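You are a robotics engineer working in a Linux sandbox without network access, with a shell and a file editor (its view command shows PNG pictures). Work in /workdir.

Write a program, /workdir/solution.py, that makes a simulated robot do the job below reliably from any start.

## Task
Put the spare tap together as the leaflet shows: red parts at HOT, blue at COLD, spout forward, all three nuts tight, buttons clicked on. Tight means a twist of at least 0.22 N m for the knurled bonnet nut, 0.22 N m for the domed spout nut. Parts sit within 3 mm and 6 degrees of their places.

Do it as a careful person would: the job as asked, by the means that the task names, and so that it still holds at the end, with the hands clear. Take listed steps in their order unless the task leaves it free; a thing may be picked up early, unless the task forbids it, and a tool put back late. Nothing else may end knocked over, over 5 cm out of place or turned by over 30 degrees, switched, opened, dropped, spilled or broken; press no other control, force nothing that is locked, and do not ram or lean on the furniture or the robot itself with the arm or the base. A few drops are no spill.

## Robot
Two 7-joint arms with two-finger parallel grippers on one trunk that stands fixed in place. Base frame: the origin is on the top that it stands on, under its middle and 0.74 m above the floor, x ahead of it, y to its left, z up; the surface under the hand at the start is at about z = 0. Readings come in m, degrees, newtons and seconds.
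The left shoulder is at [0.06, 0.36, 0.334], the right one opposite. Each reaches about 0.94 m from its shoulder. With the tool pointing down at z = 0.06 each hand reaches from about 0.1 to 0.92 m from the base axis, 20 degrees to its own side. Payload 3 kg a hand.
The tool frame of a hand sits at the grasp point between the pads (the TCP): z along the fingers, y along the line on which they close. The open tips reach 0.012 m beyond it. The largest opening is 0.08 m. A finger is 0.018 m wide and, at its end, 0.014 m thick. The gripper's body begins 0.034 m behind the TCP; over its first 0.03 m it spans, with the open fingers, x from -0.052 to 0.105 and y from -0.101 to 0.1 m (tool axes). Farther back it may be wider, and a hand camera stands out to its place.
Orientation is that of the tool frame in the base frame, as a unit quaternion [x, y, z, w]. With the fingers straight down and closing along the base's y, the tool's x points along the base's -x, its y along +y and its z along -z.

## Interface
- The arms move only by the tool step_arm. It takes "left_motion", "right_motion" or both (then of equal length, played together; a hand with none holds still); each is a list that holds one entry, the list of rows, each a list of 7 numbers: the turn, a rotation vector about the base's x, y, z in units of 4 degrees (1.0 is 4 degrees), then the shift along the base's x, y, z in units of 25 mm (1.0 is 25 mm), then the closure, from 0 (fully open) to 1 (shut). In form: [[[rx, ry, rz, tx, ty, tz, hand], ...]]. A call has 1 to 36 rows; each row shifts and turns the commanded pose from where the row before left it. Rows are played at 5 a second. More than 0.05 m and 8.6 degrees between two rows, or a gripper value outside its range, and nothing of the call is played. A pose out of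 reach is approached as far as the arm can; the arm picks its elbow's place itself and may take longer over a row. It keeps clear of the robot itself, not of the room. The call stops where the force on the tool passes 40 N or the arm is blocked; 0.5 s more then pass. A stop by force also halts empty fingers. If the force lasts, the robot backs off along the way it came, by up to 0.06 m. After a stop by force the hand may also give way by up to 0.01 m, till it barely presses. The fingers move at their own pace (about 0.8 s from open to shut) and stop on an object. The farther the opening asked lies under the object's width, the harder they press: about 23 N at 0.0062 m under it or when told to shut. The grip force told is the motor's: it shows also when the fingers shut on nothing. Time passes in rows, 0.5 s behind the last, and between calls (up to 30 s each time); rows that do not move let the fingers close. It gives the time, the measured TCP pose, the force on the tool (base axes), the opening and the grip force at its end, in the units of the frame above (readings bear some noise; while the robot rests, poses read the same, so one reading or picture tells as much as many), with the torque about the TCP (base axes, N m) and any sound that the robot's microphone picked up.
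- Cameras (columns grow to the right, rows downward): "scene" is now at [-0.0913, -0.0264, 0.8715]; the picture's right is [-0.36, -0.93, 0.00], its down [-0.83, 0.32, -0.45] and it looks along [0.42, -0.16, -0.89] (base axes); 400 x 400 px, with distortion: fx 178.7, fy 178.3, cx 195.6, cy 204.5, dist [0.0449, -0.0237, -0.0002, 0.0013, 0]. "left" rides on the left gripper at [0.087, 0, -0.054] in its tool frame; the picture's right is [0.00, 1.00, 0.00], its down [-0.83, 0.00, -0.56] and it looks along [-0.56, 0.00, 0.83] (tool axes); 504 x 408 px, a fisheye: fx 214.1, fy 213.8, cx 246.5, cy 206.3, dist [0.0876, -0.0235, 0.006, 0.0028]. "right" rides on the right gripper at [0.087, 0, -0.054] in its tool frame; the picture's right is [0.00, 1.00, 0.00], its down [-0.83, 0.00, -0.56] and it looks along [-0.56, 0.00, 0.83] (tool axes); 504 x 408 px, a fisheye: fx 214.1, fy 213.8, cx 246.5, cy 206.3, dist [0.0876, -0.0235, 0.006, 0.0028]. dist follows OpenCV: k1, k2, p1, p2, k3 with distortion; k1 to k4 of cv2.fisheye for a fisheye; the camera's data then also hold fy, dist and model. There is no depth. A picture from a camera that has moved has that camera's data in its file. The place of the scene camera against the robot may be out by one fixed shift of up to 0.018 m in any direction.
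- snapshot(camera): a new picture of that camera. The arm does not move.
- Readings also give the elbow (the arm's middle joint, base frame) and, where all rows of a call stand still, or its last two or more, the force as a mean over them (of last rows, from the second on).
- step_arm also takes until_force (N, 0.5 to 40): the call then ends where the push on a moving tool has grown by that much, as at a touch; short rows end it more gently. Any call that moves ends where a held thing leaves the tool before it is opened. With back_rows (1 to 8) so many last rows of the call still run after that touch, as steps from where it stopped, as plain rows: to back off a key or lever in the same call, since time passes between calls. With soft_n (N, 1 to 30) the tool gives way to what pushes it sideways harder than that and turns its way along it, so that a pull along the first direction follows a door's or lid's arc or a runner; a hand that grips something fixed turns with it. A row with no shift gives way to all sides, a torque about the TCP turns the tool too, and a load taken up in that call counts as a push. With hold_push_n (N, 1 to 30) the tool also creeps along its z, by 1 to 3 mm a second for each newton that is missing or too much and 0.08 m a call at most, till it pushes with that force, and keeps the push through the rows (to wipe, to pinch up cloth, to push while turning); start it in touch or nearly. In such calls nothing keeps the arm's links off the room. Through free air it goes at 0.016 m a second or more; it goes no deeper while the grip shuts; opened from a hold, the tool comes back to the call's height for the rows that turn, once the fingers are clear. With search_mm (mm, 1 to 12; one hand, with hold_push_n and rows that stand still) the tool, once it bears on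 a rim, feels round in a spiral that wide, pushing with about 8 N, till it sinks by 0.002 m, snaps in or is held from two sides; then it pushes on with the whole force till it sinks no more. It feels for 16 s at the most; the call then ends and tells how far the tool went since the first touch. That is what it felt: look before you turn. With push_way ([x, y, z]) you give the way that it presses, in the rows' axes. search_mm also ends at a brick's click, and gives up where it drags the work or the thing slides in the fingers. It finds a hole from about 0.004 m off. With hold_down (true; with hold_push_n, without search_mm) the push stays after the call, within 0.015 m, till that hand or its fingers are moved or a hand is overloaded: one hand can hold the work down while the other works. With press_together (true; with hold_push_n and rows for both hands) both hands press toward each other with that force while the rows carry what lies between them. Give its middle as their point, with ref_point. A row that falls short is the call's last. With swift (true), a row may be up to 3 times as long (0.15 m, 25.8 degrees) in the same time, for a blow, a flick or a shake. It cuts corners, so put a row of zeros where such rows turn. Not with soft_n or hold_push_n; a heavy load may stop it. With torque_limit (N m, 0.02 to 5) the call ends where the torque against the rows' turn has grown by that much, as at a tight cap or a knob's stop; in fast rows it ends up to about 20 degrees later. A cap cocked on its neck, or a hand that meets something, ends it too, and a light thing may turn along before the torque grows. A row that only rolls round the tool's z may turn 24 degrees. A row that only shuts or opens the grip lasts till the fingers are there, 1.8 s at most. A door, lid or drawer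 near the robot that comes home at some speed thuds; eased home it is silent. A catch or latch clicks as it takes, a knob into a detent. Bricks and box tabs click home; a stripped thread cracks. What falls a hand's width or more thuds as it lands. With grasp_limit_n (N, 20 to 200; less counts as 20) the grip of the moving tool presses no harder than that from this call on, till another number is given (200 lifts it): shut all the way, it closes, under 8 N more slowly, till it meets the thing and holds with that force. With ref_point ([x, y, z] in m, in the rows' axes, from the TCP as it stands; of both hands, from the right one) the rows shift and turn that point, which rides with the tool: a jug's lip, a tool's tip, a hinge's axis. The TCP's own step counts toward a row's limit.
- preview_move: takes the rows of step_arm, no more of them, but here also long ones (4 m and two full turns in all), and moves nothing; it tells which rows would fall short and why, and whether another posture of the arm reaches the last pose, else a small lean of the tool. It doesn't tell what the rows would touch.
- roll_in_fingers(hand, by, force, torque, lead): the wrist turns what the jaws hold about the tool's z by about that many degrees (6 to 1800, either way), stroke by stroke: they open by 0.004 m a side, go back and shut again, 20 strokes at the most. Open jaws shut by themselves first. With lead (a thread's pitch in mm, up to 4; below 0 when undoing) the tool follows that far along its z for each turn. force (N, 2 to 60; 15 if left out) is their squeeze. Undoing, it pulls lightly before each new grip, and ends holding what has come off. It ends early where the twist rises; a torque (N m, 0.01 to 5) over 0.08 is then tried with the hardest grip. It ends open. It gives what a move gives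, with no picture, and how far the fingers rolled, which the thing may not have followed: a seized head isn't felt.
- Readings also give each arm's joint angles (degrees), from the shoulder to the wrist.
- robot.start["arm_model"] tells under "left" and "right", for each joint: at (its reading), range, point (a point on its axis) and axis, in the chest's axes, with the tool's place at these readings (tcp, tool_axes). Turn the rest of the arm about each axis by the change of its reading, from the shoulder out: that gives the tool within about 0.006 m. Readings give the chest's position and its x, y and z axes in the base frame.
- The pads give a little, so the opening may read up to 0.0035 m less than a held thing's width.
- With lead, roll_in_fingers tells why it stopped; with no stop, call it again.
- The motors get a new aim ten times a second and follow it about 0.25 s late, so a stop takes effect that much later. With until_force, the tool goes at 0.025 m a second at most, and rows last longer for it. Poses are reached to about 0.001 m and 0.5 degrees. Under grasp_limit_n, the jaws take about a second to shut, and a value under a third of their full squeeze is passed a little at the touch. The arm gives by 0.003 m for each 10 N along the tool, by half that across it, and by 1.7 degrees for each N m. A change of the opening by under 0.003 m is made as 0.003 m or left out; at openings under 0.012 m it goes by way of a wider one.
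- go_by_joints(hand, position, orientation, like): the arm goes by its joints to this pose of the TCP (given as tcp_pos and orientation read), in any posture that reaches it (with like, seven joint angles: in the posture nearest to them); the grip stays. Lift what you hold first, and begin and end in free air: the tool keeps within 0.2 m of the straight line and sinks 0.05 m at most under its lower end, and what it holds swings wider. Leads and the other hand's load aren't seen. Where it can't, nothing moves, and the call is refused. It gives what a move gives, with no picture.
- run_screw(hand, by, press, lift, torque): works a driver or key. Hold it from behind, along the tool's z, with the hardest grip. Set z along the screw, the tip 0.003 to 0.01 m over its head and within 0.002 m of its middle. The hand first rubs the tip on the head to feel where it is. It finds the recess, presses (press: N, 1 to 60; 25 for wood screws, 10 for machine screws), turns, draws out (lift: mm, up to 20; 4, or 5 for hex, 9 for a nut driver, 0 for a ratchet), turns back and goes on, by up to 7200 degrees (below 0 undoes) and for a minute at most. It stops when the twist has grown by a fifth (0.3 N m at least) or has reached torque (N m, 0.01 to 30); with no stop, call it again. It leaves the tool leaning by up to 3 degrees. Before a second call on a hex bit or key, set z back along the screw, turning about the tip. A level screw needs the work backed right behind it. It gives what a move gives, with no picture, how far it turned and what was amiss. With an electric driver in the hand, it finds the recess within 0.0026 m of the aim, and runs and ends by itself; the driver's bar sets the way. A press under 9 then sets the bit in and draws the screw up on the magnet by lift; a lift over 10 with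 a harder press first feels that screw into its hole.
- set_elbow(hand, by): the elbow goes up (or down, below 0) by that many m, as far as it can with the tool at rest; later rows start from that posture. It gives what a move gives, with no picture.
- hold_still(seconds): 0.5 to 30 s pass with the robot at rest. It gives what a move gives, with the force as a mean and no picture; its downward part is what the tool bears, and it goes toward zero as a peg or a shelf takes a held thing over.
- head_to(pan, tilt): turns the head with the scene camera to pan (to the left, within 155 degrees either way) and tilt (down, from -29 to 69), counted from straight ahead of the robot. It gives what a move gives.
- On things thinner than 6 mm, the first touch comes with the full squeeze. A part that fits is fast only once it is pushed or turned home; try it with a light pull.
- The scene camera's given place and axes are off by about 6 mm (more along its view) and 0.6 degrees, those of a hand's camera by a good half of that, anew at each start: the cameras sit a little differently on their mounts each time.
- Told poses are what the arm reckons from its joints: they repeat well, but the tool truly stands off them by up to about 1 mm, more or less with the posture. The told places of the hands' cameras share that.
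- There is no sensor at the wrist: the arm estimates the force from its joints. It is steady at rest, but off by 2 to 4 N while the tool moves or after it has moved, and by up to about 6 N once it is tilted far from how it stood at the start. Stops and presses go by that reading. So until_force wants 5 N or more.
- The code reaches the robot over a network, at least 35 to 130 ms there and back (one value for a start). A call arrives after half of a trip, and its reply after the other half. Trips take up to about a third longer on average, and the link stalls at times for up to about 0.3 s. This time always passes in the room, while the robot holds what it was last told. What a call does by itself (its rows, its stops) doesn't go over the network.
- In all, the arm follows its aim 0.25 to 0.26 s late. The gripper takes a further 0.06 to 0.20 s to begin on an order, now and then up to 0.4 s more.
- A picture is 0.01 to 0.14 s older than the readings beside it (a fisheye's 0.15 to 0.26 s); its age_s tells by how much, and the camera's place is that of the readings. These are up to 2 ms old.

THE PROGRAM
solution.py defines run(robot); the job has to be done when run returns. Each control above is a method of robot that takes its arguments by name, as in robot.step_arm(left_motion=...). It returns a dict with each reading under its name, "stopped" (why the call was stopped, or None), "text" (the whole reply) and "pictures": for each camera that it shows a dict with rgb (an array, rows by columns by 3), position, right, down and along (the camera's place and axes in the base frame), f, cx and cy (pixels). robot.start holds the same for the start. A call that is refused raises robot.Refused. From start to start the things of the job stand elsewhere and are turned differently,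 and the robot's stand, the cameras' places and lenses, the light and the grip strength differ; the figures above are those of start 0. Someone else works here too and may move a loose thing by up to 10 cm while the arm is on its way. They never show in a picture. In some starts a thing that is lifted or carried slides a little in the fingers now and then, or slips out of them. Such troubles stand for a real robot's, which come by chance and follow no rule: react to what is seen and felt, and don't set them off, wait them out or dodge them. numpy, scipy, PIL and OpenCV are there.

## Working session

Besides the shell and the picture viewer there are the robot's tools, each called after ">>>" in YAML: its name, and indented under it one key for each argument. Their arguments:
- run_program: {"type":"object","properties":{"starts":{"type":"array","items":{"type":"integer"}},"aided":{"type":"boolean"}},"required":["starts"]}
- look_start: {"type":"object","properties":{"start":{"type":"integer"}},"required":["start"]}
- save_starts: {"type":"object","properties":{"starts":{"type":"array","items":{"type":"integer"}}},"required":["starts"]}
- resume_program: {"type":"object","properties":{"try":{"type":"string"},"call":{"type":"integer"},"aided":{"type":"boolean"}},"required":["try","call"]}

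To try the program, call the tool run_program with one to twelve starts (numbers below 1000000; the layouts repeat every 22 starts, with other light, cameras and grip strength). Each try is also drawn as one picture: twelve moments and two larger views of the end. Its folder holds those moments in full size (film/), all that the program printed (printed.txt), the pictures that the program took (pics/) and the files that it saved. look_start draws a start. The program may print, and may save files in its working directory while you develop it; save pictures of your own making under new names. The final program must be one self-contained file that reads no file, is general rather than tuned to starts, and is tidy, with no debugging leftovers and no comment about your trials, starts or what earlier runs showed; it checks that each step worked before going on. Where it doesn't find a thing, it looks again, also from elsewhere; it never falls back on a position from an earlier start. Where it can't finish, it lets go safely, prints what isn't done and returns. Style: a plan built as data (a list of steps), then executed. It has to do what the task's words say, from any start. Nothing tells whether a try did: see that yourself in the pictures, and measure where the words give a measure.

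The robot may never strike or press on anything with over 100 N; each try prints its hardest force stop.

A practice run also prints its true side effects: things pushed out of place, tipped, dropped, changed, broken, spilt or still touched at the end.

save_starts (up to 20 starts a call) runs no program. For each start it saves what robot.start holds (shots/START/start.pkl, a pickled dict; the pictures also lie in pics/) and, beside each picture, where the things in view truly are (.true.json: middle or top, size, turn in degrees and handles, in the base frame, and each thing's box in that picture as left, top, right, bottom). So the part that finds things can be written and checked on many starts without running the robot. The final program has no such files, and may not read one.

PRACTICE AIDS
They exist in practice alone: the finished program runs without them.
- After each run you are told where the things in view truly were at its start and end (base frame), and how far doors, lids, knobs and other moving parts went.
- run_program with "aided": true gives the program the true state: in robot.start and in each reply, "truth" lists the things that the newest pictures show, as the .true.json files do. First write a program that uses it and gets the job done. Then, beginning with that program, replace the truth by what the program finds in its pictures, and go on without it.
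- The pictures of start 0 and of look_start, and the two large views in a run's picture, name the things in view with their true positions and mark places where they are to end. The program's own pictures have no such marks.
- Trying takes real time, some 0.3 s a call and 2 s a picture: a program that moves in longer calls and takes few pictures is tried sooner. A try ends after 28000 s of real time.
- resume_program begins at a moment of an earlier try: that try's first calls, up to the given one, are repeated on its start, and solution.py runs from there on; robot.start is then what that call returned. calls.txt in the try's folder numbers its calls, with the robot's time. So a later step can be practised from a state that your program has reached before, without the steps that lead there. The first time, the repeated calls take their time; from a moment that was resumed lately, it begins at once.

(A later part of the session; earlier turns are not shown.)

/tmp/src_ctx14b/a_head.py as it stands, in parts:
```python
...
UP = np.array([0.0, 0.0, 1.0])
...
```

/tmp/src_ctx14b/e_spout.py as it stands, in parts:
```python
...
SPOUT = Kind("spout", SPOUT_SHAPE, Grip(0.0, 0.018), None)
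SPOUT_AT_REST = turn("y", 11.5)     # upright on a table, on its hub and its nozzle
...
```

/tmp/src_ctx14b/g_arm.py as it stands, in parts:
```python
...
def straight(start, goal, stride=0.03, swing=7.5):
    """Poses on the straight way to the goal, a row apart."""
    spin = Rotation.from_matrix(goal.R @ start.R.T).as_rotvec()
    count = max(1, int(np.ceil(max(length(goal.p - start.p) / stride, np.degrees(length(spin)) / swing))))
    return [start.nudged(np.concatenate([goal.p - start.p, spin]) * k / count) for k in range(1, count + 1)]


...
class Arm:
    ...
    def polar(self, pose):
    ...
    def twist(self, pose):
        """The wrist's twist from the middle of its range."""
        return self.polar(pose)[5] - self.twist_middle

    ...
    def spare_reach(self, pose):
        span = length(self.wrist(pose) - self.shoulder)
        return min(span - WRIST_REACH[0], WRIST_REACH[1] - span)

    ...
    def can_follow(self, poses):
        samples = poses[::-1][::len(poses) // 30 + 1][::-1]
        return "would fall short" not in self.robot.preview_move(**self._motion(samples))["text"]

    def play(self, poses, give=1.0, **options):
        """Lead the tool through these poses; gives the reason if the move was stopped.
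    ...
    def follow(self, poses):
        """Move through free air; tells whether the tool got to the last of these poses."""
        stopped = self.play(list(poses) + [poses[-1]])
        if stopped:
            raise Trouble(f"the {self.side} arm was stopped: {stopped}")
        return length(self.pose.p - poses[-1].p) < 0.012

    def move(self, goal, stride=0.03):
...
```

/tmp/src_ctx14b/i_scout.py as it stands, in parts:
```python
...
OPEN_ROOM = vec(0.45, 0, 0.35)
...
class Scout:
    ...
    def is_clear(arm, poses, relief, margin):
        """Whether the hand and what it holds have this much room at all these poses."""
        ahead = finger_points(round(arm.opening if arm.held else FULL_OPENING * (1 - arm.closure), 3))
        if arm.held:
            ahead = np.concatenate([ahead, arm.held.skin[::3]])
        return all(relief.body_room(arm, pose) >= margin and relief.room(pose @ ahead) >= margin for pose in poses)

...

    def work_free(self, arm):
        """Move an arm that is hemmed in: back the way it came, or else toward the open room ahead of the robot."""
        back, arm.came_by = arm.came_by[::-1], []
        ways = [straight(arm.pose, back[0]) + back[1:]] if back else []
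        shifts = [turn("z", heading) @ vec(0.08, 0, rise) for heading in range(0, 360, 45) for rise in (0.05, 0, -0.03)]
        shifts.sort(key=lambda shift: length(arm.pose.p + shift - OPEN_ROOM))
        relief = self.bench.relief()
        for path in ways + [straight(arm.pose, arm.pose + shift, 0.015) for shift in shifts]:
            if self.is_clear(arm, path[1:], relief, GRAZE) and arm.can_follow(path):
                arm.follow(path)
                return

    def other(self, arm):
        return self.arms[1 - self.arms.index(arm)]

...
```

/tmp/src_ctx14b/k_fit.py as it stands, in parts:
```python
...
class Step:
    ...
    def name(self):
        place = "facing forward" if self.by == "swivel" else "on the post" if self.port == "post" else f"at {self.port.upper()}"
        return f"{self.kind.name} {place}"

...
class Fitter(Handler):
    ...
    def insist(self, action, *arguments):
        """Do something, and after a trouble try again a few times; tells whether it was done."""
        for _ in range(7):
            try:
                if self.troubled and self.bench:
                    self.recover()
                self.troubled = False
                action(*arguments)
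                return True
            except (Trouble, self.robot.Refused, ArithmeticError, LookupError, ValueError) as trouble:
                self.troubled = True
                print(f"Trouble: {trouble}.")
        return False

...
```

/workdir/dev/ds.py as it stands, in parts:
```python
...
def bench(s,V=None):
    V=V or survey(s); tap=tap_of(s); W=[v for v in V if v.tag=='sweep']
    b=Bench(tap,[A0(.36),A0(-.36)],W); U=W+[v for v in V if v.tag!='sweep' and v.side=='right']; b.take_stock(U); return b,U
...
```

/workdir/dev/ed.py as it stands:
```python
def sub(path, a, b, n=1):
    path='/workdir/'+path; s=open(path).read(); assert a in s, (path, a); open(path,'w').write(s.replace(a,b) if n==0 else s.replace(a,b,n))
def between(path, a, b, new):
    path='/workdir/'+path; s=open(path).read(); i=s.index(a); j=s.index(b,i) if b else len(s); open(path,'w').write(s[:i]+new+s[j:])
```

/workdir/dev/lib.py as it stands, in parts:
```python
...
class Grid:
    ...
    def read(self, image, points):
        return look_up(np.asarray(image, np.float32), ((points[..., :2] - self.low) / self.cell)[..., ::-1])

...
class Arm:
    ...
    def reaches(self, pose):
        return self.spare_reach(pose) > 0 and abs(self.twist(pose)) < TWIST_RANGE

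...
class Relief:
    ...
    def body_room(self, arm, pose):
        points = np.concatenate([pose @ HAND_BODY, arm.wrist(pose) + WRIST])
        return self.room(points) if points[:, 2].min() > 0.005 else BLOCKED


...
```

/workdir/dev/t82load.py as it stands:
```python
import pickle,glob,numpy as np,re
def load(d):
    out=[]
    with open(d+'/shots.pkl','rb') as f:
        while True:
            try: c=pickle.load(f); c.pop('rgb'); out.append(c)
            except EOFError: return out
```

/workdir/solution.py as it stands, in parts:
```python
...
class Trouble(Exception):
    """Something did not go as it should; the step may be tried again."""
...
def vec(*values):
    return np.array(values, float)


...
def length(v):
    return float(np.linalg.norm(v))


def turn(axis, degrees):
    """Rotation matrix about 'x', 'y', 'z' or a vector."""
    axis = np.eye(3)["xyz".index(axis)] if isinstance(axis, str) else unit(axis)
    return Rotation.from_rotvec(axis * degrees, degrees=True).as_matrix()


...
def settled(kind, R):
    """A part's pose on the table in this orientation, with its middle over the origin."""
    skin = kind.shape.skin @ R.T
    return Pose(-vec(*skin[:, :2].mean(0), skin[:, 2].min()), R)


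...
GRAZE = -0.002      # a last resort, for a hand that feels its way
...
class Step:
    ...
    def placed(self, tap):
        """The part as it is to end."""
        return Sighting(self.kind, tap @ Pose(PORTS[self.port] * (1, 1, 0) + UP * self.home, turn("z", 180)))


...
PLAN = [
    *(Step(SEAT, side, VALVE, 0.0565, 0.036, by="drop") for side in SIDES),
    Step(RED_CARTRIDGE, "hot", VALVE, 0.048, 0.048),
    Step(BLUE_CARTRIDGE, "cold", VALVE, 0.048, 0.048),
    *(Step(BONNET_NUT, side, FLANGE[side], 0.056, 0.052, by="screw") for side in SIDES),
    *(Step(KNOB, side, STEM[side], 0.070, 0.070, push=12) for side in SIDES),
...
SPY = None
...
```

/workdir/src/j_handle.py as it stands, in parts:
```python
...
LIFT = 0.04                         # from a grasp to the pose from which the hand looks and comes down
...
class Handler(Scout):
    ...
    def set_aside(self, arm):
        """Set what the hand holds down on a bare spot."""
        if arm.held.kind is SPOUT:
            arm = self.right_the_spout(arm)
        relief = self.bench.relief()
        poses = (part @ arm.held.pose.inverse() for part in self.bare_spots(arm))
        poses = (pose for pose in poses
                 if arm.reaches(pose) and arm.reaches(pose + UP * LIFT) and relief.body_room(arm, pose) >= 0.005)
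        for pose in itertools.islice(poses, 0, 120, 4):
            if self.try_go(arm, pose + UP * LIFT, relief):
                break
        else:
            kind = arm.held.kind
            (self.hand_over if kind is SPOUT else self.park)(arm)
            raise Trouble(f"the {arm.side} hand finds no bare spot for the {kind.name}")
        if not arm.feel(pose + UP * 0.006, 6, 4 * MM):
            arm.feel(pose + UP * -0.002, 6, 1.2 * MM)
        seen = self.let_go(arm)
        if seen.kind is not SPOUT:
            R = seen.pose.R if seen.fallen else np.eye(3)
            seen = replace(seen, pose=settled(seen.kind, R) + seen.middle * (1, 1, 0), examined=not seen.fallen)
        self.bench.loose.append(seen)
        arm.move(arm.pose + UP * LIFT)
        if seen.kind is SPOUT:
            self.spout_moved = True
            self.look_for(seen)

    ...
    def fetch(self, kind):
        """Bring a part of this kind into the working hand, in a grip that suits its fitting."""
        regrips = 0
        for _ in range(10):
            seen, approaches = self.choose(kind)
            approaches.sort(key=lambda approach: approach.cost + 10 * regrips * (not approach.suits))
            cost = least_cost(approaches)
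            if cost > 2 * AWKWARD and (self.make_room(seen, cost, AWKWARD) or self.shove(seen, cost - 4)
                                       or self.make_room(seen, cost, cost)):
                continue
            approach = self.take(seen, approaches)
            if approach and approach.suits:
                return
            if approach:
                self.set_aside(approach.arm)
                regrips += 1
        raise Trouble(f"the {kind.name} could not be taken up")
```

>>> run_program:
  starts: [111,115,116,122,127,129]
  aided: true

```text
start 111: the program ran to its end; ended at 1390 s after 976 calls; force stops 0; side effects: none; picture: runs/059_start111/film.png
truly, at the start (base frame, m): rubber valve seat middle [0.314, -0.313, 0.006], turned 6.0 degrees; red cartridge middle [0.44, 0.117, 0.03], turned 144.0 degrees; acrylic knob middle [0.212, 0.067, 0.016], turned -176.0 degrees; rubber valve seat middle [0.228, -0.234, 0.006], turned -4.0 degrees; blue cartridge middle [0.309, -0.07, 0.03], turned 24.0 degrees; acrylic knob middle [0.424, 0.013, 0.016], turned 65.0 degrees; spray diverter middle [0.337, -0.209, 0.017], turned -21.0 degrees; nylon bearing ring middle [0.122, -0.071, 0.004], turned 136.0 degrees; nylon bearing ring middle [0.255, -0.283, 0.004], turned -2.0 degrees; swivel spout middle [0.379, -0.444, 0.025], turned -31.0 degrees; knurled bonnet nut middle [0.274, 0.067, 0.008], turned -108.0 degrees; red index button middle [0.36, -0.308, 0.005], turned -75.0 degrees; knurled bonnet nut middle [0.315, 0.167, 0.008], turned 53.0 degrees; blue index button middle [0.317, -0.256, 0.005], turned -40.0 degrees; domed spout nut middle [0.338, 0.003, 0.013], turned -110.0 degrees; tap leaflet middle [0.626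, -0.21, 0.133], turned -89.0 degrees
truly, at the end (base frame, m): acrylic knob middle [0.44, -0.097, 0.086], turned 147.0 degrees; acrylic knob middle [0.44, -0.302, 0.086], turned 38.0 degrees; spray diverter middle [0.44, -0.2, 0.097], turned -21.0 degrees; nylon bearing ring middle [0.44, -0.2, 0.054], turned 140.0 degrees; nylon bearing ring middle [0.441, -0.2, 0.092], turned 67.0 degrees; swivel spout middle [0.36, -0.199, 0.094], turned -91.0 degrees; knurled bonnet nut middle [0.44, -0.302, 0.06], turned -124.0 degrees; red index button middle [0.44, -0.098, 0.107], turned -18.0 degrees; knurled bonnet nut middle [0.44, -0.098, 0.06], turned 150.0 degrees; blue index button middle [0.441, -0.302, 0.107], turned -37.0 degrees; domed spout nut middle [0.44, -0.2, 0.109], turned -54.0 degrees; can opener shell middle [0.31, 0.558, 0.054], turned -90.0 degrees; large drive gear middle [0.395, 0.76, 0.009], turned -90.0 degrees; iron foot weight middle [0.45, 0.55, 0.016], turned 0.0 degrees; spout rest middle [0.382, -0.442, 0.023], turned -94.0 degrees
Trouble: the red button is not between the fingers as it should be.
The tap is assembled.
[976 1390s] end

start 115: the program ran to its end; ended at 1351 s after 898 calls; force stops 0; side effects: none; picture: runs/059_start115/film.png
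truly, at the start (base frame, m): rubber valve seat middle [0.304, 0.069, 0.006], turned 167.0 degrees; red cartridge middle [0.237, 0.111, 0.03], turned 160.0 degrees; acrylic knob middle [0.077, -0.165, 0.016], turned 84.0 degrees; rubber valve seat middle [0.296, -0.01, 0.006], turned 4.0 degrees; blue cartridge middle [0.399, 0.13, 0.03], turned -3.0 degrees; acrylic knob middle [0.288, -0.071, 0.016], turned -149.0 degrees; spray diverter middle [0.237, 0.194, 0.017], turned -7.0 degrees; nylon bearing ring middle [0.156, -0.152, 0.004], turned 76.0 degrees; nylon bearing ring middle [0.198, -0.262, 0.004], turned 11.0 degrees; swivel spout middle [0.256, -0.348, 0.029], turned 179.0 degrees; knurled bonnet nut middle [0.136, 0.112, 0.008], turned 93.0 degrees; red index button middle [0.245, -0.143, 0.005], turned -40.0 degrees; knurled bonnet nut middle [0.343, 0.249, 0.008], turned -145.0 degrees; blue index button middle [0.314, -0.218, 0.005], turned 23.0 degrees; domed spout nut middle [0.368, 0.069, 0.013], turned -62.0 degrees; tap leaflet middle [0.565, -0.152, 0.133], turned -94.0 degrees
truly, at the end (base frame, m): acrylic knob middle [0.39, -0.048, 0.086], turned 128.0 degrees; blue cartridge middle [0.39, -0.252, 0.078], turned -40.0 degrees; acrylic knob middle [0.391, -0.252, 0.086], turned 144.0 degrees; nylon bearing ring middle [0.391, -0.15, 0.092], turned -30.0 degrees; swivel spout middle [0.31, -0.149, 0.094], turned -91.0 degrees; knurled bonnet nut middle [0.39, -0.252, 0.06], turned -61.0 degrees; domed spout nut middle [0.39, -0.15, 0.109], turned 65.0 degrees; iron foot weight middle [0.4, 0.6, 0.016], turned 0.0 degrees; pump leaflet middle [0.579, -0.728, 0.133], turned -90.0 degrees; percolator leaflet middle [0.579, -0.952, 0.523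], turned -90.0 degrees
Trouble: the hand has no room for the knob at HOT.
The tap is assembled.
[898 1351s] end

start 116: the program ran to its end; ended at 1175 s after 852 calls; force stops 0; side effects: none; picture: runs/059_start116/film.png
truly, at the start (base frame, m): rubber valve seat middle [0.506, -0.08, 0.006], turned -101.0 degrees; red cartridge middle [0.161, -0.214, 0.03], turned -163.0 degrees; acrylic knob middle [0.347, 0.212, 0.016], turned 40.0 degrees; rubber valve seat middle [0.302, -0.172, 0.006], turned -9.0 degrees; blue cartridge middle [0.337, -0.049, 0.03], turned -144.0 degrees; acrylic knob middle [0.602, 0.122, 0.016], turned 82.0 degrees; nylon bearing ring middle [0.258, -0.224, 0.004], turned -29.0 degrees; nylon bearing ring middle [0.254, -0.297, 0.004], turned -51.0 degrees; swivel spout middle [0.326, -0.43, 0.026], turned -180.0 degrees; knurled bonnet nut middle [0.355, 0.132, 0.008], turned 103.0 degrees; red index button middle [0.392, -0.314, 0.005], turned -96.0 degrees; knurled bonnet nut middle [0.394, 0.067, 0.008], turned 166.0 degrees; blue index button middle [0.346, -0.316, 0.005], turned -95.0 degrees; domed spout nut middle [0.458, 0.076, 0.013], turned -43.0 degrees; tap leaflet middle [0.629, -0.15, 0.133], turned -90.0 degrees; spout rest middle [0.343, -0.396, 0.023], turned -89.0 degrees
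truly, at the end (base frame, m): acrylic knob middle [0.44, -0.048, 0.086], turned -17.0 degrees; acrylic knob middle [0.44, -0.252, 0.086], turned 124.0 degrees; nylon bearing ring middle [0.441, -0.525, 0.004], turned -59.0 degrees; nylon bearing ring middle [0.44, -0.15, 0.054], turned -40.0 degrees; swivel spout middle [0.335, -0.624, 0.024], turned 60.0 degrees; knurled bonnet nut middle [0.44, -0.252, 0.06], turned 144.0 degrees; blue index button middle [0.44, -0.252, 0.107], turned -94.0 degrees; domed spout nut middle [0.458, 0.076, 0.013], turned -43.0 degrees; spout rest middle [0.343, -0.396, 0.023], turned -89.0 degrees; pump leaflet middle [0.629, -0.728, 0.133], turned -90.0 degrees; can opener shell middle [0.31, 0.608, 0.054], turned -90.0 degrees; iron foot weight middle [0.45, 0.6, 0.016], turned 0.0 degrees; large drive gear middle [0.395, 0.81, 0.009], turned -90.0 degrees
Trouble: the blue button is not between the fingers as it should be.
Trouble: the right arm was stopped: stopped in row 3 (right hand): the arm was blocked (arm near the robot's body); the commanded pose is now the measured one.
Trouble: the right arm was stopped: stopped in row 2 (right hand): the arm was blocked (arm near the robot's body); the commanded pose is now the measured one.
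Trouble: the right arm was stopped: stopped in row 2 (right hand): the arm was blocked (arm near the robot's body); the commanded pose is now the measured one.
Trouble: the right arm was stopped: stopped in row 1 (right hand): the arm was blocked (arm near the robot's body); the commanded pose is now the measured one.
Trouble: the right arm was stopped: stopped in row 2 (right hand): the arm was blocked (arm near the robot's body); the commanded pose is now the measured one.
Trouble: the right arm was stopped: stopped in row 1 (right hand): the arm was blocked (arm near the robot's body); the commanded pose is now the measured one.
Trouble: the right arm was stopped: stopped in row 1 (right hand): the arm was blocked (arm near the robot's body); the commanded pose is now the measured one.
Trouble: the right arm was stopped: stopped in row 1 (right hand): the arm was blocked (arm near the robot's body); the commanded pose is now the measured one.
Trouble: the right arm was stopped: stopped in row 1 (right hand): the arm was blocked (arm near the robot's body); the commanded pose is now the measured one.
Trouble: the right arm was stopped: stopped in row 1 (right hand): the arm was blocked (arm near the robot's body); the commanded pose is now the measured one.
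Trouble: the right arm was stopped: stopped in row 1 (right hand): the arm was blocked (arm near the robot's body); the commanded pose is now the measured one.
Trouble: the right arm was stopped: stopped in row 1 (right hand): the arm was blocked (arm near the robot's body); the commanded pose is now the measured one.
Trouble: the right arm was stopped: stopped in row 1 (right hand): the arm was blocked (arm near the robot's body); the commanded pose is now the measured one.
Trouble: the right arm was stopped: stopped in row 1 (right hand): the arm was blocked (arm near the robot's body); the commanded pose is now the measured one.
Not done: spout on the post.
Not done: spout facing forward.
Not done: bearing ring on the post.
Not done: domed nut on the post.
Not done: spout facing forward.
[852 1175s] end

start 122: the program ran to its end; ended at 1518 s after 1056 calls; force stops 0; side effects: none; picture: runs/059_start122/film.png
truly, at the start (base frame, m): acrylic knob middle [0.353, 0.063, 0.016], turned 80.0 degrees; rubber valve seat middle [0.248, 0.076, 0.006], turned 95.0 degrees; blue cartridge middle [0.185, -0.185, 0.03], turned -1.0 degrees; acrylic knob middle [0.425, 0.009, 0.016], turned -100.0 degrees; spray diverter middle [0.48, -0.002, 0.017], turned -171.0 degrees; nylon bearing ring middle [0.325, -0.076, 0.004], turned 149.0 degrees; nylon bearing ring middle [0.32, -0.169, 0.004], turned 138.0 degrees; swivel spout middle [0.37, -0.397, 0.032], turned -67.0 degrees; knurled bonnet nut middle [0.153, -0.03, 0.008], turned 54.0 degrees; red index button middle [0.322, -0.241, 0.005], turned -66.0 degrees; knurled bonnet nut middle [0.363, 0.191, 0.008], turned 46.0 degrees; blue index button middle [0.364, -0.306, 0.005], turned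 -70.0 degrees; domed spout nut middle [0.479, 0.119, 0.013], turned 144.0 degrees; tap leaflet middle [0.629, -0.2, 0.133], turned -90.0 degrees; spout rest middle [0.352, -0.445, 0.023], turned -90.0 degrees; can opener leaflet middle [0.629, 0.39, 0.133], turned -90.0 degrees
truly, at the end (base frame, m): acrylic knob middle [0.441, -0.302, 0.086], turned 39.0 degrees; blue cartridge middle [0.44, -0.302, 0.078], turned -38.0 degrees; acrylic knob middle [0.44, -0.098, 0.086], turned -127.0 degrees; spray diverter middle [0.44, -0.2, 0.097], turned -158.0 degrees; nylon bearing ring middle [0.441, -0.2, 0.092], turned 126.0 degrees; nylon bearing ring middle [0.44, -0.2, 0.054], turned 84.0 degrees; swivel spout middle [0.36, -0.198, 0.094], turned -92.0 degrees; knurled bonnet nut middle [0.44, -0.302, 0.06], turned 41.0 degrees; red index button middle [0.44, -0.098, 0.107], turned -51.0 degrees; knurled bonnet nut middle [0.44, -0.098, 0.06], turned 132.0 degrees; blue index button middle [0.44, -0.302, 0.107], turned -58.0 degrees; domed spout nut middle [0.44, -0.2, 0.109], turned -128.0 degrees; can opener shell middle [0.31, 0.558, 0.054], turned -90.0 degrees; shaft holder middle [0.31, 0.805, 0.01], turned -90.0 degrees; large drive gear middle [0.395, 0.76, 0.009], turned -90.0 degrees; iron foot weight middle [0.45, 0.55, 0.016], turned 0.0 degrees
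Trouble: the red button is not between the fingers as it should be.
Trouble: the bearing ring on the post does not go in.
The tap is assembled.
[1056 1518s] end

start 127: the program ran to its end; ended at 1727 s after 1100 calls; force stops 0; side effects: none; picture: runs/059_start127/film.png
truly, at the start (base frame, m): rubber valve seat middle [0.281, 0.051, 0.006], turned 156.0 degrees; acrylic knob middle [0.226, -0.197, 0.016], turned 94.0 degrees; rubber valve seat middle [0.506, 0.175, 0.006], turned -154.0 degrees; blue cartridge middle [0.214, 0.217, 0.03], turned 163.0 degrees; acrylic knob middle [0.375, 0.118, 0.016], turned 114.0 degrees; spray diverter middle [0.176, 0.096, 0.017], turned 128.0 degrees; nylon bearing ring middle [0.107, -0.237, 0.004], turned 3.0 degrees; nylon bearing ring middle [0.261, -0.099, 0.004], turned 76.0 degrees; swivel spout middle [0.278, -0.357, 0.032], turned -29.0 degrees; knurled bonnet nut middle [0.3, 0.165, 0.008], turned 50.0 degrees; red index button middle [0.306, -0.165, 0.005], turned -55.0 degrees; knurled bonnet nut middle [0.34, 0.039, 0.008], turned -114.0 degrees; blue index button middle [0.3, -0.269, 0.005], turned -175.0 degrees; domed spout nut middle [0.576, 0.112, 0.013], turned 1.0 degrees; tap leaflet middle [0.564, -0.156, 0.133], turned -87.0 degrees; can opener leaflet middle [0.579, 0.44, 0.133], turned -90.0 degrees
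truly, at the end (base frame, m): red cartridge middle [0.39, -0.048, 0.078], turned 86.0 degrees; acrylic knob middle [0.39, -0.048, 0.086], turned 97.0 degrees; blue cartridge middle [0.39, -0.252, 0.078], turned 106.0 degrees; acrylic knob middle [0.39, -0.251, 0.086], turned 77.0 degrees; nylon bearing ring middle [0.39, -0.15, 0.054], turned 36.0 degrees; swivel spout middle [0.31, -0.151, 0.094], turned -90.0 degrees; knurled bonnet nut middle [0.39, -0.048, 0.06], turned 147.0 degrees; knurled bonnet nut middle [0.39, -0.252, 0.06], turned -8.0 degrees; domed spout nut middle [0.39, -0.15, 0.109], turned 107.0 degrees; pump leaflet middle [0.579, -0.727, 0.133], turned -90.0 degrees; percolator leaflet middle [0.579, -0.952, 0.523], turned -90.0 degrees; spout rest middle [0.303, -0.395, 0.023], turned -90.0 degrees
The tap is assembled.
[1100 1727s] end

start 129: the program ran to its end; ended at 1224 s after 859 calls; force stops 0; side effects: none; picture: runs/059_start129/film.png
truly, at the start (base frame, m): rubber valve seat middle [0.259, -0.278, 0.006], turned 63.0 degrees; red cartridge middle [0.305, -0.297, 0.03], turned 141.0 degrees; acrylic knob middle [0.352, -0.083, 0.016], turned -117.0 degrees; rubber valve seat middle [0.412, 0.119, 0.006], turned -18.0 degrees; blue cartridge middle [0.277, 0.07, 0.03], turned -117.0 degrees; acrylic knob middle [0.483, 0.05, 0.016], turned 7.0 degrees; spray diverter middle [0.336, -0.208, 0.017], turned -30.0 degrees; nylon bearing ring middle [0.228, -0.375, 0.004], turned -91.0 degrees; nylon bearing ring middle [0.172, -0.191, 0.004], turned -79.0 degrees; swivel spout middle [0.3, -0.523, 0.03], turned 124.0 degrees; knurled bonnet nut middle [0.114, 0.016, 0.008], turned 119.0 degrees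; red index button middle [0.346, -0.253, 0.005], turned -92.0 degrees; knurled bonnet nut middle [0.335, 0.0, 0.008], turned -62.0 degrees; blue index button middle [0.354, -0.397, 0.005], turned 91.0 degrees; domed spout nut middle [0.559, 0.021, 0.013], turned -14.0 degrees; spout rest middle [0.353, -0.495, 0.023], turned -90.0 degrees
truly, at the end (base frame, m): rubber valve seat middle [0.44, -0.352, 0.042], turned 88.0 degrees; red cartridge middle [0.44, -0.148, 0.078], turned 163.0 degrees; acrylic knob middle [0.44, -0.352, 0.086], turned -164.0 degrees; rubber valve seat middle [0.44, -0.148, 0.042], turned -44.0 degrees; acrylic knob middle [0.44, -0.148, 0.086], turned -11.0 degrees; spray diverter middle [0.44, -0.25, 0.097], turned -17.0 degrees; nylon bearing ring middle [0.44, -0.25, 0.092], turned -44.0 degrees; nylon bearing ring middle [0.44, -0.25, 0.054], turned -111.0 degrees; swivel spout middle [0.36, -0.249, 0.094], turned -91.0 degrees; knurled bonnet nut middle [0.44, -0.352, 0.06], turned 156.0 degrees; red index button middle [0.44, -0.148, 0.107], turned -40.0 degrees; knurled bonnet nut middle [0.44, -0.148, 0.06], turned 56.0 degrees; blue index button middle [0.44, -0.352, 0.107], turned 84.0 degrees; domed spout nut middle [0.44, -0.25, 0.109], turned -147.0 degrees; shaft holder middle [0.31, 0.755, 0.01], turned -90.0 degrees; can opener shell middle [0.31, 0.508, 0.054], turned -90.0 degrees
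The tap is assembled.
[859 1224s] end
```

```bash
cd /workdir; for s in 111 116 122; do n=$(grep -n "not between" runs/059_start$s/calls.log | head -1 | cut -d: -f1); echo == $s; sed -n "$((n-14)),$((n))p" runs/059_start$s/calls.log | grep -v "snapshot\|set_elbow" | cut -c1-200; done; n=$(grep -n "TROUBLE the right arm was stopped" runs/059_start116/calls.log | head -1 | cut -d: -f1); sed -n "$((n-16)),$((n+14))p" runs/059_start116/calls.log | grep -v "snapshot" | cut -c1-260
```

```text
== 111
486 697 come_down r 12 rz-33 dz-91.9 c0.65  [ 359.7 -307.9   53.2] F [-1.4  0.  -0.3] Tz-0.11 op28.1 gf0  
488 699 look_closely r 7 rz0 dz80.0 c0.65  [ 445.6 -293.2  133.3] F [-1.6 -0.1 -0.2] Tz0.00 op28.1 gf0  
489 700 look_closely r 1 rz0 dz0.0 c0.65  [ 445.4 -293.   133.4] F [-1.6 -0.1 -0.2] Tz0.00 op28.1 gf0  
491 702 look_closely r 7 rz0 dz-80.0 c0.65  [ 358.9 -307.4   53.4] F [-1.  -0.2  0.7] Tz-0.06 op28.1 gf0  
492 703 look_closely r 1 rz0 dz0.0 c0.65  [ 359.  -307.6   53.5] F [-0.6 -0.2  0.7] Tz-0.07 op28.1 gf0  
## [493 703s]   close red button [ 359.7 -308.1] right lean0 0.83 moved [0.7 0. ] true-est [-0.3  0.1  0. ] tilt 0/0
494 704 come_down r 2 rz0 dz0.0 c0.65  [ 360.  -307.9   53.6] F [-1.4 -0.2  0.2] Tz-0.01 op28.1 gf0  
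495 707 come_down r 10 rz0 dz-40.0 c0.65 {'until_force': 8} [ 360.2 -308.1   13.6] F [-0.6  1.   1.6] Tz-0.16 op28.1 gf0  
## [495 707s]   c9  
496 708 take r 1 rz0 dz0.0 c0.65  [ 360.  -308.1   13.4] F [-0.8  0.7  1.2] Tz-0.17 op28.1 gf0  
497 709 take r 1 rz0 dz0.0 c1.00 {'grasp_limit_n': 200.0} [ 360.  -308.1   13.3] F [-0.7  0.7  1.3] Tz-0.18 op0.0 gf25  
498 710 take r 2 rz0 dz0.0 c1.00  [ 360.  -308.1   13.3] F [-0.7  0.6  1.4] Tz-0.17 op0.0 gf26  
## [498 710s] TROUBLE the red button is not between the fingers as it should be @ carry_out>fetch>take>close_on>check_grip
== 116
## [561 801s] STEP 9 blue button at COLD
563 805 come_down r 15 rz-33 dz-110.4 c0.65  [ 343.4 -316.6   55.6] F [0.6 0.5 0.8] Tz0.23 op28.1 gf0  
565 807 look_closely r 6 rz0 dz50.0 c0.65  [ 369.3 -243.7  104.9] F [-1.8 -0.3 -1.8] Tz0.25 op28.1 gf0  
566 808 look_closely r 1 rz0 dz0.0 c0.65  [ 369.3 -243.8  104.8] F [-1.9 -0.6 -1.9] Tz0.25 op28.1 gf0  
568 809 look_closely r 6 rz0 dz-50.0 c0.65  [ 343.7 -316.6   55.2] F [-0.2  0.8  0.4] Tz0.22 op28.1 gf0  
569 810 look_closely r 1 rz0 dz0.0 c0.65  [ 343.7 -316.6   55.2] F [0.3 0.9 0.3] Tz0.19 op28.1 gf0  
## [570 810s]   close blue button [ 343.8 -316.1] right lean10 0.75 moved [0.3 0.3] true-est [ 1.9 -0.2  0. ] tilt 0/0
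571 811 come_down r 2 rz0 dz0.0 c0.65  [ 343.7 -316.6   55.2] F [0.2 0.9 0.2] Tz0.18 op28.1 gf0  
572 814 come_down r 10 rz0 dz-40.0 c0.65 {'until_force': 8} [ 343.7 -316.2   15.3] F [ 0.8 -1.7  0.8] Tz0.14 op28.1 gf0  
573 814 take r 1 rz0 dz0.0 c0.65  [ 343.7 -316.3   15.4] F [ 0.7 -1.5  0.7] Tz0.14 op28.1 gf0  
574 816 take r 1 rz0 dz0.0 c1.00 {'grasp_limit_n': 200.0} [ 343.7 -316.3   15.4] F [ 0.9 -1.5  0.9] Tz0.13 op0.0 gf16  
575 817 take r 2 rz0 dz0.0 c1.00  [ 343.7 -316.3   15.4] F [ 0.9 -1.7  0.7] Tz0.15 op0.0 gf16  
## [575 817s] TROUBLE the blue button is not between the fingers as it should be @ carry_out>fetch>take>close_on>check_grip
== 122
## [503 753s] STEP 8 red button at HOT
505 757 come_down r 13 rz-33 dz-90.4 c0.65  [ 321.4 -241.4   55.4] F [-0.8 -0.7 -0.8] Tz0.10 op28.1 gf0  
507 759 look_closely r 6 rz0 dz50.0 c0.65  [ 394.8 -215.3  105.4] F [-0.7 -0.3 -0.3] Tz0.02 op28.1 gf0  
508 760 look_closely r 1 rz0 dz0.0 c0.65  [ 394.6 -215.3  105.4] F [-0.8 -0.2 -0.5] Tz0.01 op28.1 gf0  
510 762 look_closely r 6 rz0 dz-50.0 c0.65  [ 321.7 -241.    55.6] F [-0.2 -0.8  1. ] Tz0.17 op28.1 gf0  
511 762 look_closely r 1 rz0 dz0.0 c0.65  [ 321.8 -241.    55.6] F [-0.2 -0.8  1. ] Tz0.16 op28.1 gf0  
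## [512 762s]   close red button [ 322.3 -241.2] right lean10 0.86 moved [-0.5 -0.4] true-est [0.2 0.7 0. ] tilt 0/0
513 764 come_down r 2 rz0 dz0.0 c0.65  [ 321.4 -242.2   55.6] F [0.1 0.5 0.7] Tz0.21 op28.1 gf0  
514 766 come_down r 10 rz0 dz-40.0 c0.65 {'until_force': 8} [ 321.9 -242.    15.5] F [-0.6  0.4 -0.4] Tz0.11 op28.1 gf0  
515 767 take r 1 rz0 dz0.0 c0.65  [ 321.8 -242.1   15.7] F [-0.6  0.4 -0.3] Tz0.12 op28.1 gf0  
516 768 take r 1 rz0 dz0.0 c1.00 {'grasp_limit_n': 200.0} [ 321.8 -242.1   15.6] F [-0.6  0.5 -0.4] Tz0.11 op0.0 gf29  
517 770 take r 2 rz0 dz0.0 c1.00  [ 321.8 -242.1   15.6] F [-0.6  0.4 -0.4] Tz0.12 op0.0 gf30  
## [517 770s] TROUBLE the red button is not between the fingers as it should be @ carry_out>fetch>take>close_on>check_grip
798 1107 take r 2 rz0 dz0.0 c1.00  [ 327.2 -458.1   24.7] F [ 0.5 -0.3  1. ] Tz0.22 op17.8 gf21  
799 1108 take r 2 rz0 dz4.0 c1.00  [ 327.  -457.9   28.6] F [ 1.   0.2 -3.9] Tz0.07 op17.8 gf21  
800 1110 take r 5 rz-0 dz36.0 c1.00  [ 326.6 -458.3   65.1] F [ 0.5  0.8 -4. ] Tz0.02 op17.8 gf21  
801 1111 carry_out r 1 rz0 dz0.0 c1.00  [ 326.6 -458.1   65.1] F [ 0.6  0.7 -4.3] Tz0.02 op17.8 gf21  
## [802 1111s]    held true-est [ 0.4 -0.1  0.4] tilt 14/13 yaw 180.0/178 op17.8
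804 1119 set_aside r 36 rz186 dz122.8 c1.00  [ 333.5 -597.2  186.5] F [ 0.9  0.1 -3.4] Tz0.12 op17.8 gf21  
805 1122 set_aside r 12 rz35 dz-125.4 c1.00  [ 309.7 -610.    60.9] F [-0.8 -0.6 -1.3] Tz0.32 op17.8 gf21  
806 set_elbow {'hand': 'right', 'by': 0.3} []
807 set_elbow {'hand': 'right', 'by': 0.3} []
808 1127 set_aside r 9 rz-0 dz-33.6 c1.00 {'until_force': 6} [ 309.5 -609.9   28.1] F [ 0.4 -0.1 -1.4] Tz0.22 op17.8 gf21  
809 1129 set_aside r 7 rz0 dz-8.0 c1.00 {'until_force': 6} [ 309.7 -609.8   22.6] F [ 1.  -0.9 -0.8] Tz0.23 op17.8 gf21 ['stopped in row 7 (right hand): the force on the tool changed'] 
810 1130 set_aside r 1 rz0 dz0.0 c0.65  [ 309.7 -609.8   22.6] F [ 0.7 -0.6  0.6] Tz0.22 op27.8 gf0  
811 1131 set_aside r 3 rz0 dz40.0 c0.65  [ 310.  -609.5   62.5] F [-0.1 -0.3 -1.1] Tz0.11 op27.8 gf0  
## [811 1131s]   scan [ 328.  -620.    21.1]
813 1132 scan r 33 rz-146 dz92.2 c0.00  [ 318.5 -617.9   95.8] F [-1.3  0.3  0. ] Tz0.07 op79.9 gf0 ['stopped in row 3 (right hand): the arm was blocked (arm near'] 
## [813 1132s] TROUBLE the right arm was stopped: stopped in row 3 (right hand): the arm was blocked (arm near th @ set_aside>look_for>scan>peek><genexpr>>try_go>follow
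814 1133  l 3 rz0 dz0.0 c0.00  [240.5 671.8 360. ] F [1.5 0.1 0.9] Tz-0.01 op79.9 gf0  
815 1134  r 3 rz0 dz0.0 c0.00  [ 318.5 -617.6   95.5] F [-1.4  0.  -0.2] Tz0.06 op79.9 gf0  
816 1135  r 6 rz0 dz50.0 c0.00  [ 320.5 -618.1  101.1] F [-1.7  0.4  0.2] Tz0.23 op79.9 gf0 ['stopped in row 2 (right hand): the arm was blocked (arm near'] 
## [816 1135s] TROUBLE the right arm was stopped: stopped in row 2 (right hand): the arm was blocked (arm near th @ _run_code>recover>withdraw>follow
817 1136  l 3 rz0 dz0.0 c0.00  [240.4 671.8 360.1] F [1.  0.9 1.3] Tz-0.04 op79.9 gf0  
818 1138  r 3 rz0 dz0.0 c0.00  [ 320.5 -617.9  100.9] F [-1.8  0.5  0.4] Tz0.23 op79.9 gf0  
819 1139  r 6 rz0 dz50.0 c0.00  [ 320.8 -617.8  102.6] F [-1.  -0.2 -0.1] Tz0.20 op79.9 gf0 ['stopped in row 2 (right hand): the arm was blocked (arm near'] 
## [819 1139s] TROUBLE the right arm was stopped: stopped in row 2 (right hand): the arm was blocked (arm near th @ _run_code>recover>withdraw>follow
820 1140  l 3 rz0 dz0.0 c0.00  [240.6 671.7 360.2] F [ 0.7 -0.2  0.3] Tz-0.04 op79.9 gf0  
821 1141  r 3 rz0 dz0.0 c0.00  [ 320.8 -617.7  102.5] F [-1.  -0.1 -0.3] Tz0.20 op79.9 gf0  
822 1142  r 6 rz0 dz50.0 c0.00  [ 320.9 -617.7  102.5] F [-0.6 -0.1 -1.1] Tz0.20 op79.9 gf0 ['stopped in row 1 (right hand): the arm was blocked (arm near'] 
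## [822 1142s] TROUBLE the right arm was stopped: stopped in row 1 (right hand): the arm was blocked (arm near th @ _run_code>recover>withdraw>follow
823 1143  l 3 rz0 dz0.0 c0.00  [240.7 671.7 360.2] F [1.  0.7 0.4] Tz-0.06 op79.9 gf0  
824 1144  r 3 rz0 dz0.0 c0.00  [ 320.8 -617.7  102.4] F [-0.5 -0.1 -1.2] Tz0.19 op79.9 gf0  
```

```bash
cd /workdir; for s in 111 116 122; do echo == $s; grep -A60 "not between" runs/059_start$s/calls.log | grep "^##" | head -7| cut -c1-300; done; grep -l "button is not between" runs/0[45]*/calls.log; grep -h "grasp_limit" runs/059*/calls.log | grep "take" | awk '{print $(NF-1), $NF}' | sort | uniq -c | sort -k1 -n -r | head -3; cd dev; python - <<'E'
from t82load import load
import numpy as np
for s,n in ((111,493),(116,570),(122,512)):
    S=load(f'/workdir/runs/059_start{s}')
    for c in S:
        if n-6<=c['n']<n+30: print(s,c['n'],c['tag'],[(t['name'][:4],(np.array(t['centre'])*1000).round(),t['tilt']) for t in c['truth'] if 'button' in t['name'] and t['centre'][2]<.05])
E
```

```text
== 111
## [498 710s] TROUBLE the red button is not between the fingers as it should be @ carry_out>fetch>take>close_on>check_grip
## [504 719s]   scan [ 360.3 -308.1    4.6]
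## [543 775s]   scan [ 460.9 -184.1   58.6]
## [556 793s]   examined red button 0.36 [ 460.9 -184.1   58.6] -> None
## [556 793s]   traced red button [ 360.3 -308.1    0. ] [(0.94, array([ 357., -255.,    4.]), False), (0.41, array([393., -54.,   8.]), True)] truly [(array([ 357., -254.,    5.]), 0)] 
## [556 793s] STEP 8 red button at HOT
== 116
## [575 817s] TROUBLE the blue button is not between the fingers as it should be @ carry_out>fetch>take>close_on>check_grip
## [583 830s]   scan [ 344.1 -315.8    4.6]
## [610 869s]   scan [ 497.4 -156.5    4.6]
## [622 881s]   examined blue button 0.28 [ 497.4 -156.5    4.6] -> None
## [622 881s]   traced blue button [ 344.1 -315.8    0. ] [(0.9, array([ 352., -227.,    4.]), False)] truly [(array([ 354., -225.,    5.]), 0)] 
## [622 881s] STEP 9 blue button at COLD
== 122
## [517 770s] TROUBLE the red button is not between the fingers as it should be @ carry_out>fetch>take>close_on>check_grip
## [525 782s]   scan [ 321.8 -241.7    4.6]
## [557 830s]   scan [ 458.  -383.7    8.6]
## [571 843s]   examined red button 0.39 [ 458.  -383.7    8.6] -> None
runs/059_start111/calls.log
runs/059_start116/calls.log
runs/059_start122/calls.log
      3 op14.3 gf18
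      2 op8.4 gf23
      2 op8.2 gf34
111 490 look_closely [('red ', array([ 360., -308.,    5.]), 0), ('blue', array([ 317., -256.,    5.]), 0)]
111 493 look_closely [('red ', array([ 360., -308.,    5.]), 0), ('blue', array([ 317., -256.,    5.]), 0)]
111 510 scan [('red ', array([ 357., -254.,    5.]), 0), ('blue', array([ 317., -256.,    5.]), 0)]
111 514 scan [('red ', array([ 357., -254.,    5.]), 0), ('blue', array([ 317., -256.,    5.]), 0)]
111 518 scan [('red ', array([ 357., -254.,    5.]), 0), ('blue', array([ 317., -256.,    5.]), 0)]
116 567 look_closely [('blue', array([ 346., -316.,    5.]), 0)]
116 570 look_closely [('blue', array([ 346., -316.,    5.]), 0)]
116 589 scan [('blue', array([ 354., -225.,    5.]), 0)]
116 593 scan [('blue', array([ 354., -225.,    5.]), 0)]
116 597 scan [('blue', array([ 354., -225.,    5.]), 0)]
122 509 look_closely [('red ', array([ 322., -241.,    5.]), 0), ('blue', array([ 364., -306.,    5.]), 0)]
122 512 look_closely [('red ', array([ 322., -241.,    5.]), 0), ('blue', array([ 364., -306.,    5.]), 0)]
122 529 scan [('red ', array([ 238., -225.,    5.]), 0), ('blue', array([ 364., -306.,    5.]), 0)]
122 533 scan [('red ', array([ 238., -225.,    5.]), 0), ('blue', array([ 364., -306.,    5.]), 0)]
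122 538 scan [('red ', array([ 238., -225.,    5.]), 0), ('blue', array([ 364., -306.,    5.]), 0)]
```

```bash
cd /workdir; PYTHONPATH=dev python - <<'E'
from ed import *
sub('src/g_arm.py','''        """Move through free air; tells whether the tool got to the last of these poses."""
        stopped = self.play(list(poses) + [poses[-1]])
        if stopped:
            raise Trouble(f"the {self.side} arm was stopped: {stopped}")
        return length(self.pose.p - poses[-1].p) < 0.012
''','''        """Move through free air; tells whether the tool got to the last pose, as the robot keeps clear of itself."""
        stopped = self.play(list(poses) + [poses[-1]])
        if stopped and not any(reason in stopped for reason in ("robot's body", "other arm")):
            raise Trouble(f"the {self.side} arm was stopped: {stopped}")
        return not stopped and length(self.pose.p - poses[-1].p) < 0.012
''')
between('src/i_scout.py','    def work_free(self, arm):','    def other(self, arm):','''    def work_free(self, arm):
        """Move an arm that is hemmed in: back the way it came, or else toward the open room ahead of the robot."""
        back, arm.came_by = arm.came_by[::-1], []
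        start, relief = arm.pose, self.bench.relief()
        shifts = [turn("z", heading) @ vec(0.08, 0, rise) for heading in range(0, 360, 45) for rise in (0.05, 0, -0.03)]
        shifts.sort(key=lambda shift: length(start.p + shift - OPEN_ROOM) - arm.spare_reach(start + shift))
        for way in [back] * bool(back) + [[start + shift] for shift in shifts]:
            path = straight(arm.pose, way[0], 0.015) + way[1:]
            if self.is_clear(arm, path[1:], relief, GRAZE) and arm.can_follow(path):
                arm.follow(path)
                if length(arm.pose.p - start.p) > 0.04:
                    return

''')
E
cat > /tmp/l.py <<'E'
LAST=14
_restore=restore
def restore(f,path):
    _restore(f,path); b=f.bench
    for st in PLAN[:12]: f.axes[st]=st.placed(b.tap).pose.p*(1,1,0)
    a=f.worker; print(SPY.start['right_joint angles'], a.polar(a.pose), a.spare_reach(a.pose), a.twist(a.pose), SPY.start['right_elbow'])
    sp=[x for x in b.loose if x.kind is SPOUT][0]; sp.pose=settled(SPOUT, turn('z',-30)@SPOUT_AT_REST)+vec(.328,-.62,0); f.troubled=True; f.lost=[sp]
    b.loose=[x for x in b.loose if x.kind is not SPOUT]
E
dev/res.sh 059_start116 12 "/tmp/l.py dev/r3.py"; python -m py_compile solution.py; sed -n '/STEP 12/,/set_aside/p' runs/059_start116/calls.log | grep "^##" | cut -c1-200; grep -n "SPOUT_AT_REST" src/e_spout.py
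```

```text
059_start116 call 783
## [783 1088s] STEP 12 spout on the post
## [793 1101s]   close spout [ 327.8 -515.5] right lean21 0.64 moved [ 0.2 -0. ] true-est [-0.6 -0.1  0.4] tilt 14/13 yaw -180.0/178
## [795 1105s]   c10  unsuited
## [802 1111s]    held true-est [ 0.4 -0.1  0.4] tilt 14/13 yaw 180.0/178 op17.8
7:SPOUT_AT_REST = turn("y", 11.5)     # upright on a table, on its hub and its nozzle
```

>>> resume_program:
  try: "runs/059_start116"
  call: 822
  aided: true

```text
start 116: the program ran to its end; ended at 1239 s after 76 calls; force stops 0; side effects: none; picture: runs/060_start116/film.png
truly, at the start (base frame, m): rubber valve seat middle [0.506, -0.08, 0.006], turned -101.0 degrees; red cartridge middle [0.161, -0.214, 0.03], turned -163.0 degrees; acrylic knob middle [0.347, 0.212, 0.016], turned 40.0 degrees; rubber valve seat middle [0.302, -0.172, 0.006], turned -9.0 degrees; blue cartridge middle [0.337, -0.049, 0.03], turned -144.0 degrees; acrylic knob middle [0.602, 0.122, 0.016], turned 82.0 degrees; nylon bearing ring middle [0.258, -0.224, 0.004], turned -29.0 degrees; nylon bearing ring middle [0.254, -0.297, 0.004], turned -51.0 degrees; swivel spout middle [0.326, -0.43, 0.026], turned -180.0 degrees; knurled bonnet nut middle [0.355, 0.132, 0.008], turned 103.0 degrees; red index button middle [0.392, -0.314, 0.005], turned -96.0 degrees; knurled bonnet nut middle [0.394, 0.067, 0.008], turned 166.0 degrees; blue index button middle [0.346, -0.316, 0.005], turned -95.0 degrees; domed spout nut middle [0.458, 0.076, 0.013], turned -43.0 degrees; tap leaflet middle [0.629, -0.15, 0.133], turned -90.0 degrees; spout rest middle [0.343, -0.396, 0.023], turned -89.0 degrees
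truly, at the end (base frame, m): rubber valve seat middle [0.441, -0.252, 0.042], turned -93.0 degrees; acrylic knob middle [0.44, -0.048, 0.086], turned -17.0 degrees; rubber valve seat middle [0.44, -0.048, 0.042], turned -36.0 degrees; blue cartridge middle [0.44, -0.252, 0.078], turned 169.0 degrees; acrylic knob middle [0.44, -0.252, 0.086], turned 124.0 degrees; nylon bearing ring middle [0.441, -0.525, 0.004], turned -59.0 degrees; nylon bearing ring middle [0.44, -0.15, 0.054], turned -40.0 degrees; swivel spout middle [0.359, -0.15, 0.091], turned -90.0 degrees; knurled bonnet nut middle [0.44, -0.252, 0.06], turned 144.0 degrees; red index button middle [0.44, -0.048, 0.107], turned -84.0 degrees; knurled bonnet nut middle [0.44, -0.048, 0.06], turned -47.0 degrees; blue index button middle [0.44, -0.252, 0.107], turned -94.0 degrees; domed spout nut middle [0.458, 0.076, 0.013], turned -43.0 degrees; can opener shell middle [0.31, 0.608, 0.054], turned -90.0 degrees; iron foot weight middle [0.45, 0.6, 0.016], turned 0.0 degrees; large drive gear middle [0.395, 0.81, 0.009], turned -90.0 degrees
[58.9, -12.8, -121.1, 169.7, -31.6, -12.5, -181.7] [-44.7   0.4   0.1  12.  -19.2 193.9] 0.013333429410874342 148.92183554372411 [0.063, -0.492, 0.6329]
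[76 1239s] finished
```

```bash
cd /workdir; PYTHONPATH=dev python - <<'E'
from ed import *
sub('src/j_handle.py','''        poses = (pose for pose in poses
                 if arm.reaches(pose) and arm.reaches(pose + UP * LIFT) and relief.body_room(arm, pose) >= 0.005)
''','''        poses = (pose for pose in poses if arm.reaches(pose) and arm.spare_reach(pose + UP * 2 * LIFT) > 0.015
                 and relief.body_room(arm, pose) >= 0.005)
''')
sub('src/k_fit.py','''        for _ in range(7):
            try:''','''        for _ in range(10):
            try:''')
E
dev/build.sh /tmp/plain.py; python - <<'E'
import ast,collections
src=open('/tmp/plain.py').read(); t=ast.parse(src)
used=collections.Counter()
for n in ast.walk(t):
    if isinstance(n,ast.Name) and isinstance(n.ctx,ast.Load): used[n.id]+=1
    if isinstance(n,ast.Attribute) and isinstance(n.ctx,ast.Load): used[n.attr]+=1
    if isinstance(n,ast.keyword): used['kw:'+str(n.arg)]+=1
for n in ast.walk(t):
    if isinstance(n,(ast.FunctionDef,ast.ClassDef)) and not used[n.name] and not n.name.startswith('__'): print('def',n.name)
    if isinstance(n,ast.Name) and isinstance(n.ctx,ast.Store) and not used[n.id] and n.id!='_': print('var',n.id,n.lineno)
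    if isinstance(n,ast.Attribute) and isinstance(n.ctx,ast.Store) and not used[n.attr]: print('attr',n.attr,n.lineno)
    if isinstance(n,(ast.Import,ast.ImportFrom)):
        for a in n.names:
            if not used[(a.asname or a.name).split('.')[0]]: print('import',a.name)
    if isinstance(n,ast.FunctionDef):
        loc={m.id for m in ast.walk(n) if isinstance(m,ast.Name) and isinstance(m.ctx,ast.Load)}
        for a in n.args.args:
            if a.arg not in loc and a.arg!='self': print('arg',n.name,a.arg)
        for m in ast.walk(n):
            if isinstance(m,ast.Name) and isinstance(m.ctx,ast.Store) and m.id not in loc and m.id!='_': print('local',n.name,m.id)
print(max(len(l) for l in src.split('\n')), sum(len(l)>130 for l in src.split('\n')))
E
cat src/l_plan.py src/m_run.py; sed -n 1,30p src/a_head.py; cp -r src /tmp/src_ctx14c
```

```text
def run
def from_the_tool
147 16
# ---------------------------------------------------------------- the plan

SIDES = {"hot": red, "cold": blue}
VALVE = Aim(Shape.turned([(50, 61.4, 12.7)]), 0.052, yellowness)
FLANGE = {side: Aim(Shape.turned([(62, 64.5, 12.1), (64.5, 106.6, 4.4)]), 0.062, colour) for side, colour in SIDES.items()}
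STEM = {side: Aim(FLANGE[side].shape, 0.072, colour) for side, colour in SIDES.items()}
STEM_END = {side: Aim(Shape.turned([(100, 106.6, 4.4)]), 0.102, colour) for side, colour in SIDES.items()}
POST = Aim(Shape.turned([(50, 103.1, 12.35)]), 0.07, yellowness)
POST_END = Aim(POST.shape, 0.097, yellowness)

PLAN = [
    *(Step(SEAT, side, VALVE, 0.0565, 0.036, by="drop") for side in SIDES),
    Step(RED_CARTRIDGE, "hot", VALVE, 0.048, 0.048),
    Step(BLUE_CARTRIDGE, "cold", VALVE, 0.048, 0.048),
    *(Step(BONNET_NUT, side, FLANGE[side], 0.056, 0.052, by="screw") for side in SIDES),
    *(Step(KNOB, side, STEM[side], 0.070, 0.070, push=12) for side in SIDES),
    Step(RED_BUTTON, "hot", STEM_END["hot"], 0.102, 0.102, push=16, by="click"),
    Step(BLUE_BUTTON, "cold", STEM_END["cold"], 0.102, 0.102, push=16, by="click"),
    Step(DIVERTER, "post", POST, 0.080, 0.080),
    Step(RING, "post", POST, 0.088, 0.050, by="drop"),
    Step(SPOUT, "post", POST, 0.062, 0.058, by="drop"),
    Step(SPOUT, "post", POST, 0.058, 0.058, by="swivel"),
    Step(RING, "post", POST_END, 0.088, 0.088),
    Step(DOMED_NUT, "post", POST_END, 0.100, 0.096, by="screw"),
    Step(SPOUT, "post", POST_END, 0.058, 0.058, by="swivel"),
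]


def run(robot):
    fitter, left_to_do = Fitter(robot), list(PLAN)
    if fitter.insist(fitter.survey):
        fitter.insist(fitter.find_all, PLAN)
        while left_to_do and fitter.insist(fitter.carry_out, left_to_do[0]):
            left_to_do.pop(0)
    if not fitter.insist(fitter.stand_down):
        fitter.let_everything_go()
    for step in left_to_do:
        print(f"Not done: {step.name}.")
    if not left_to_do:
        print("The tap is assembled.")
"""Assemble the spare tap as its leaflet shows.

The hand cameras survey the table, find the tap and calibrate themselves on
its three brass ports. The leaflet is held as a list of steps; each step finds
its part, picks it, fits it and checks the result before the next one begins.

Lengths are in metres and angles in degrees, in the robot's base frame, unless
a table says millimetres.
"""
import collections
import copy
import functools
import itertools
from dataclasses import dataclass, field, replace

import cv2
import numpy as np
from scipy import ndimage, stats
from scipy.spatial.transform import Rotation

MM = 0.001
UP = np.array([0.0, 0.0, 1.0])


class Trouble(Exception):
    """Something did not go as it should; the step may be tried again."""


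# ---------------------------------------------------------------- geometry
```

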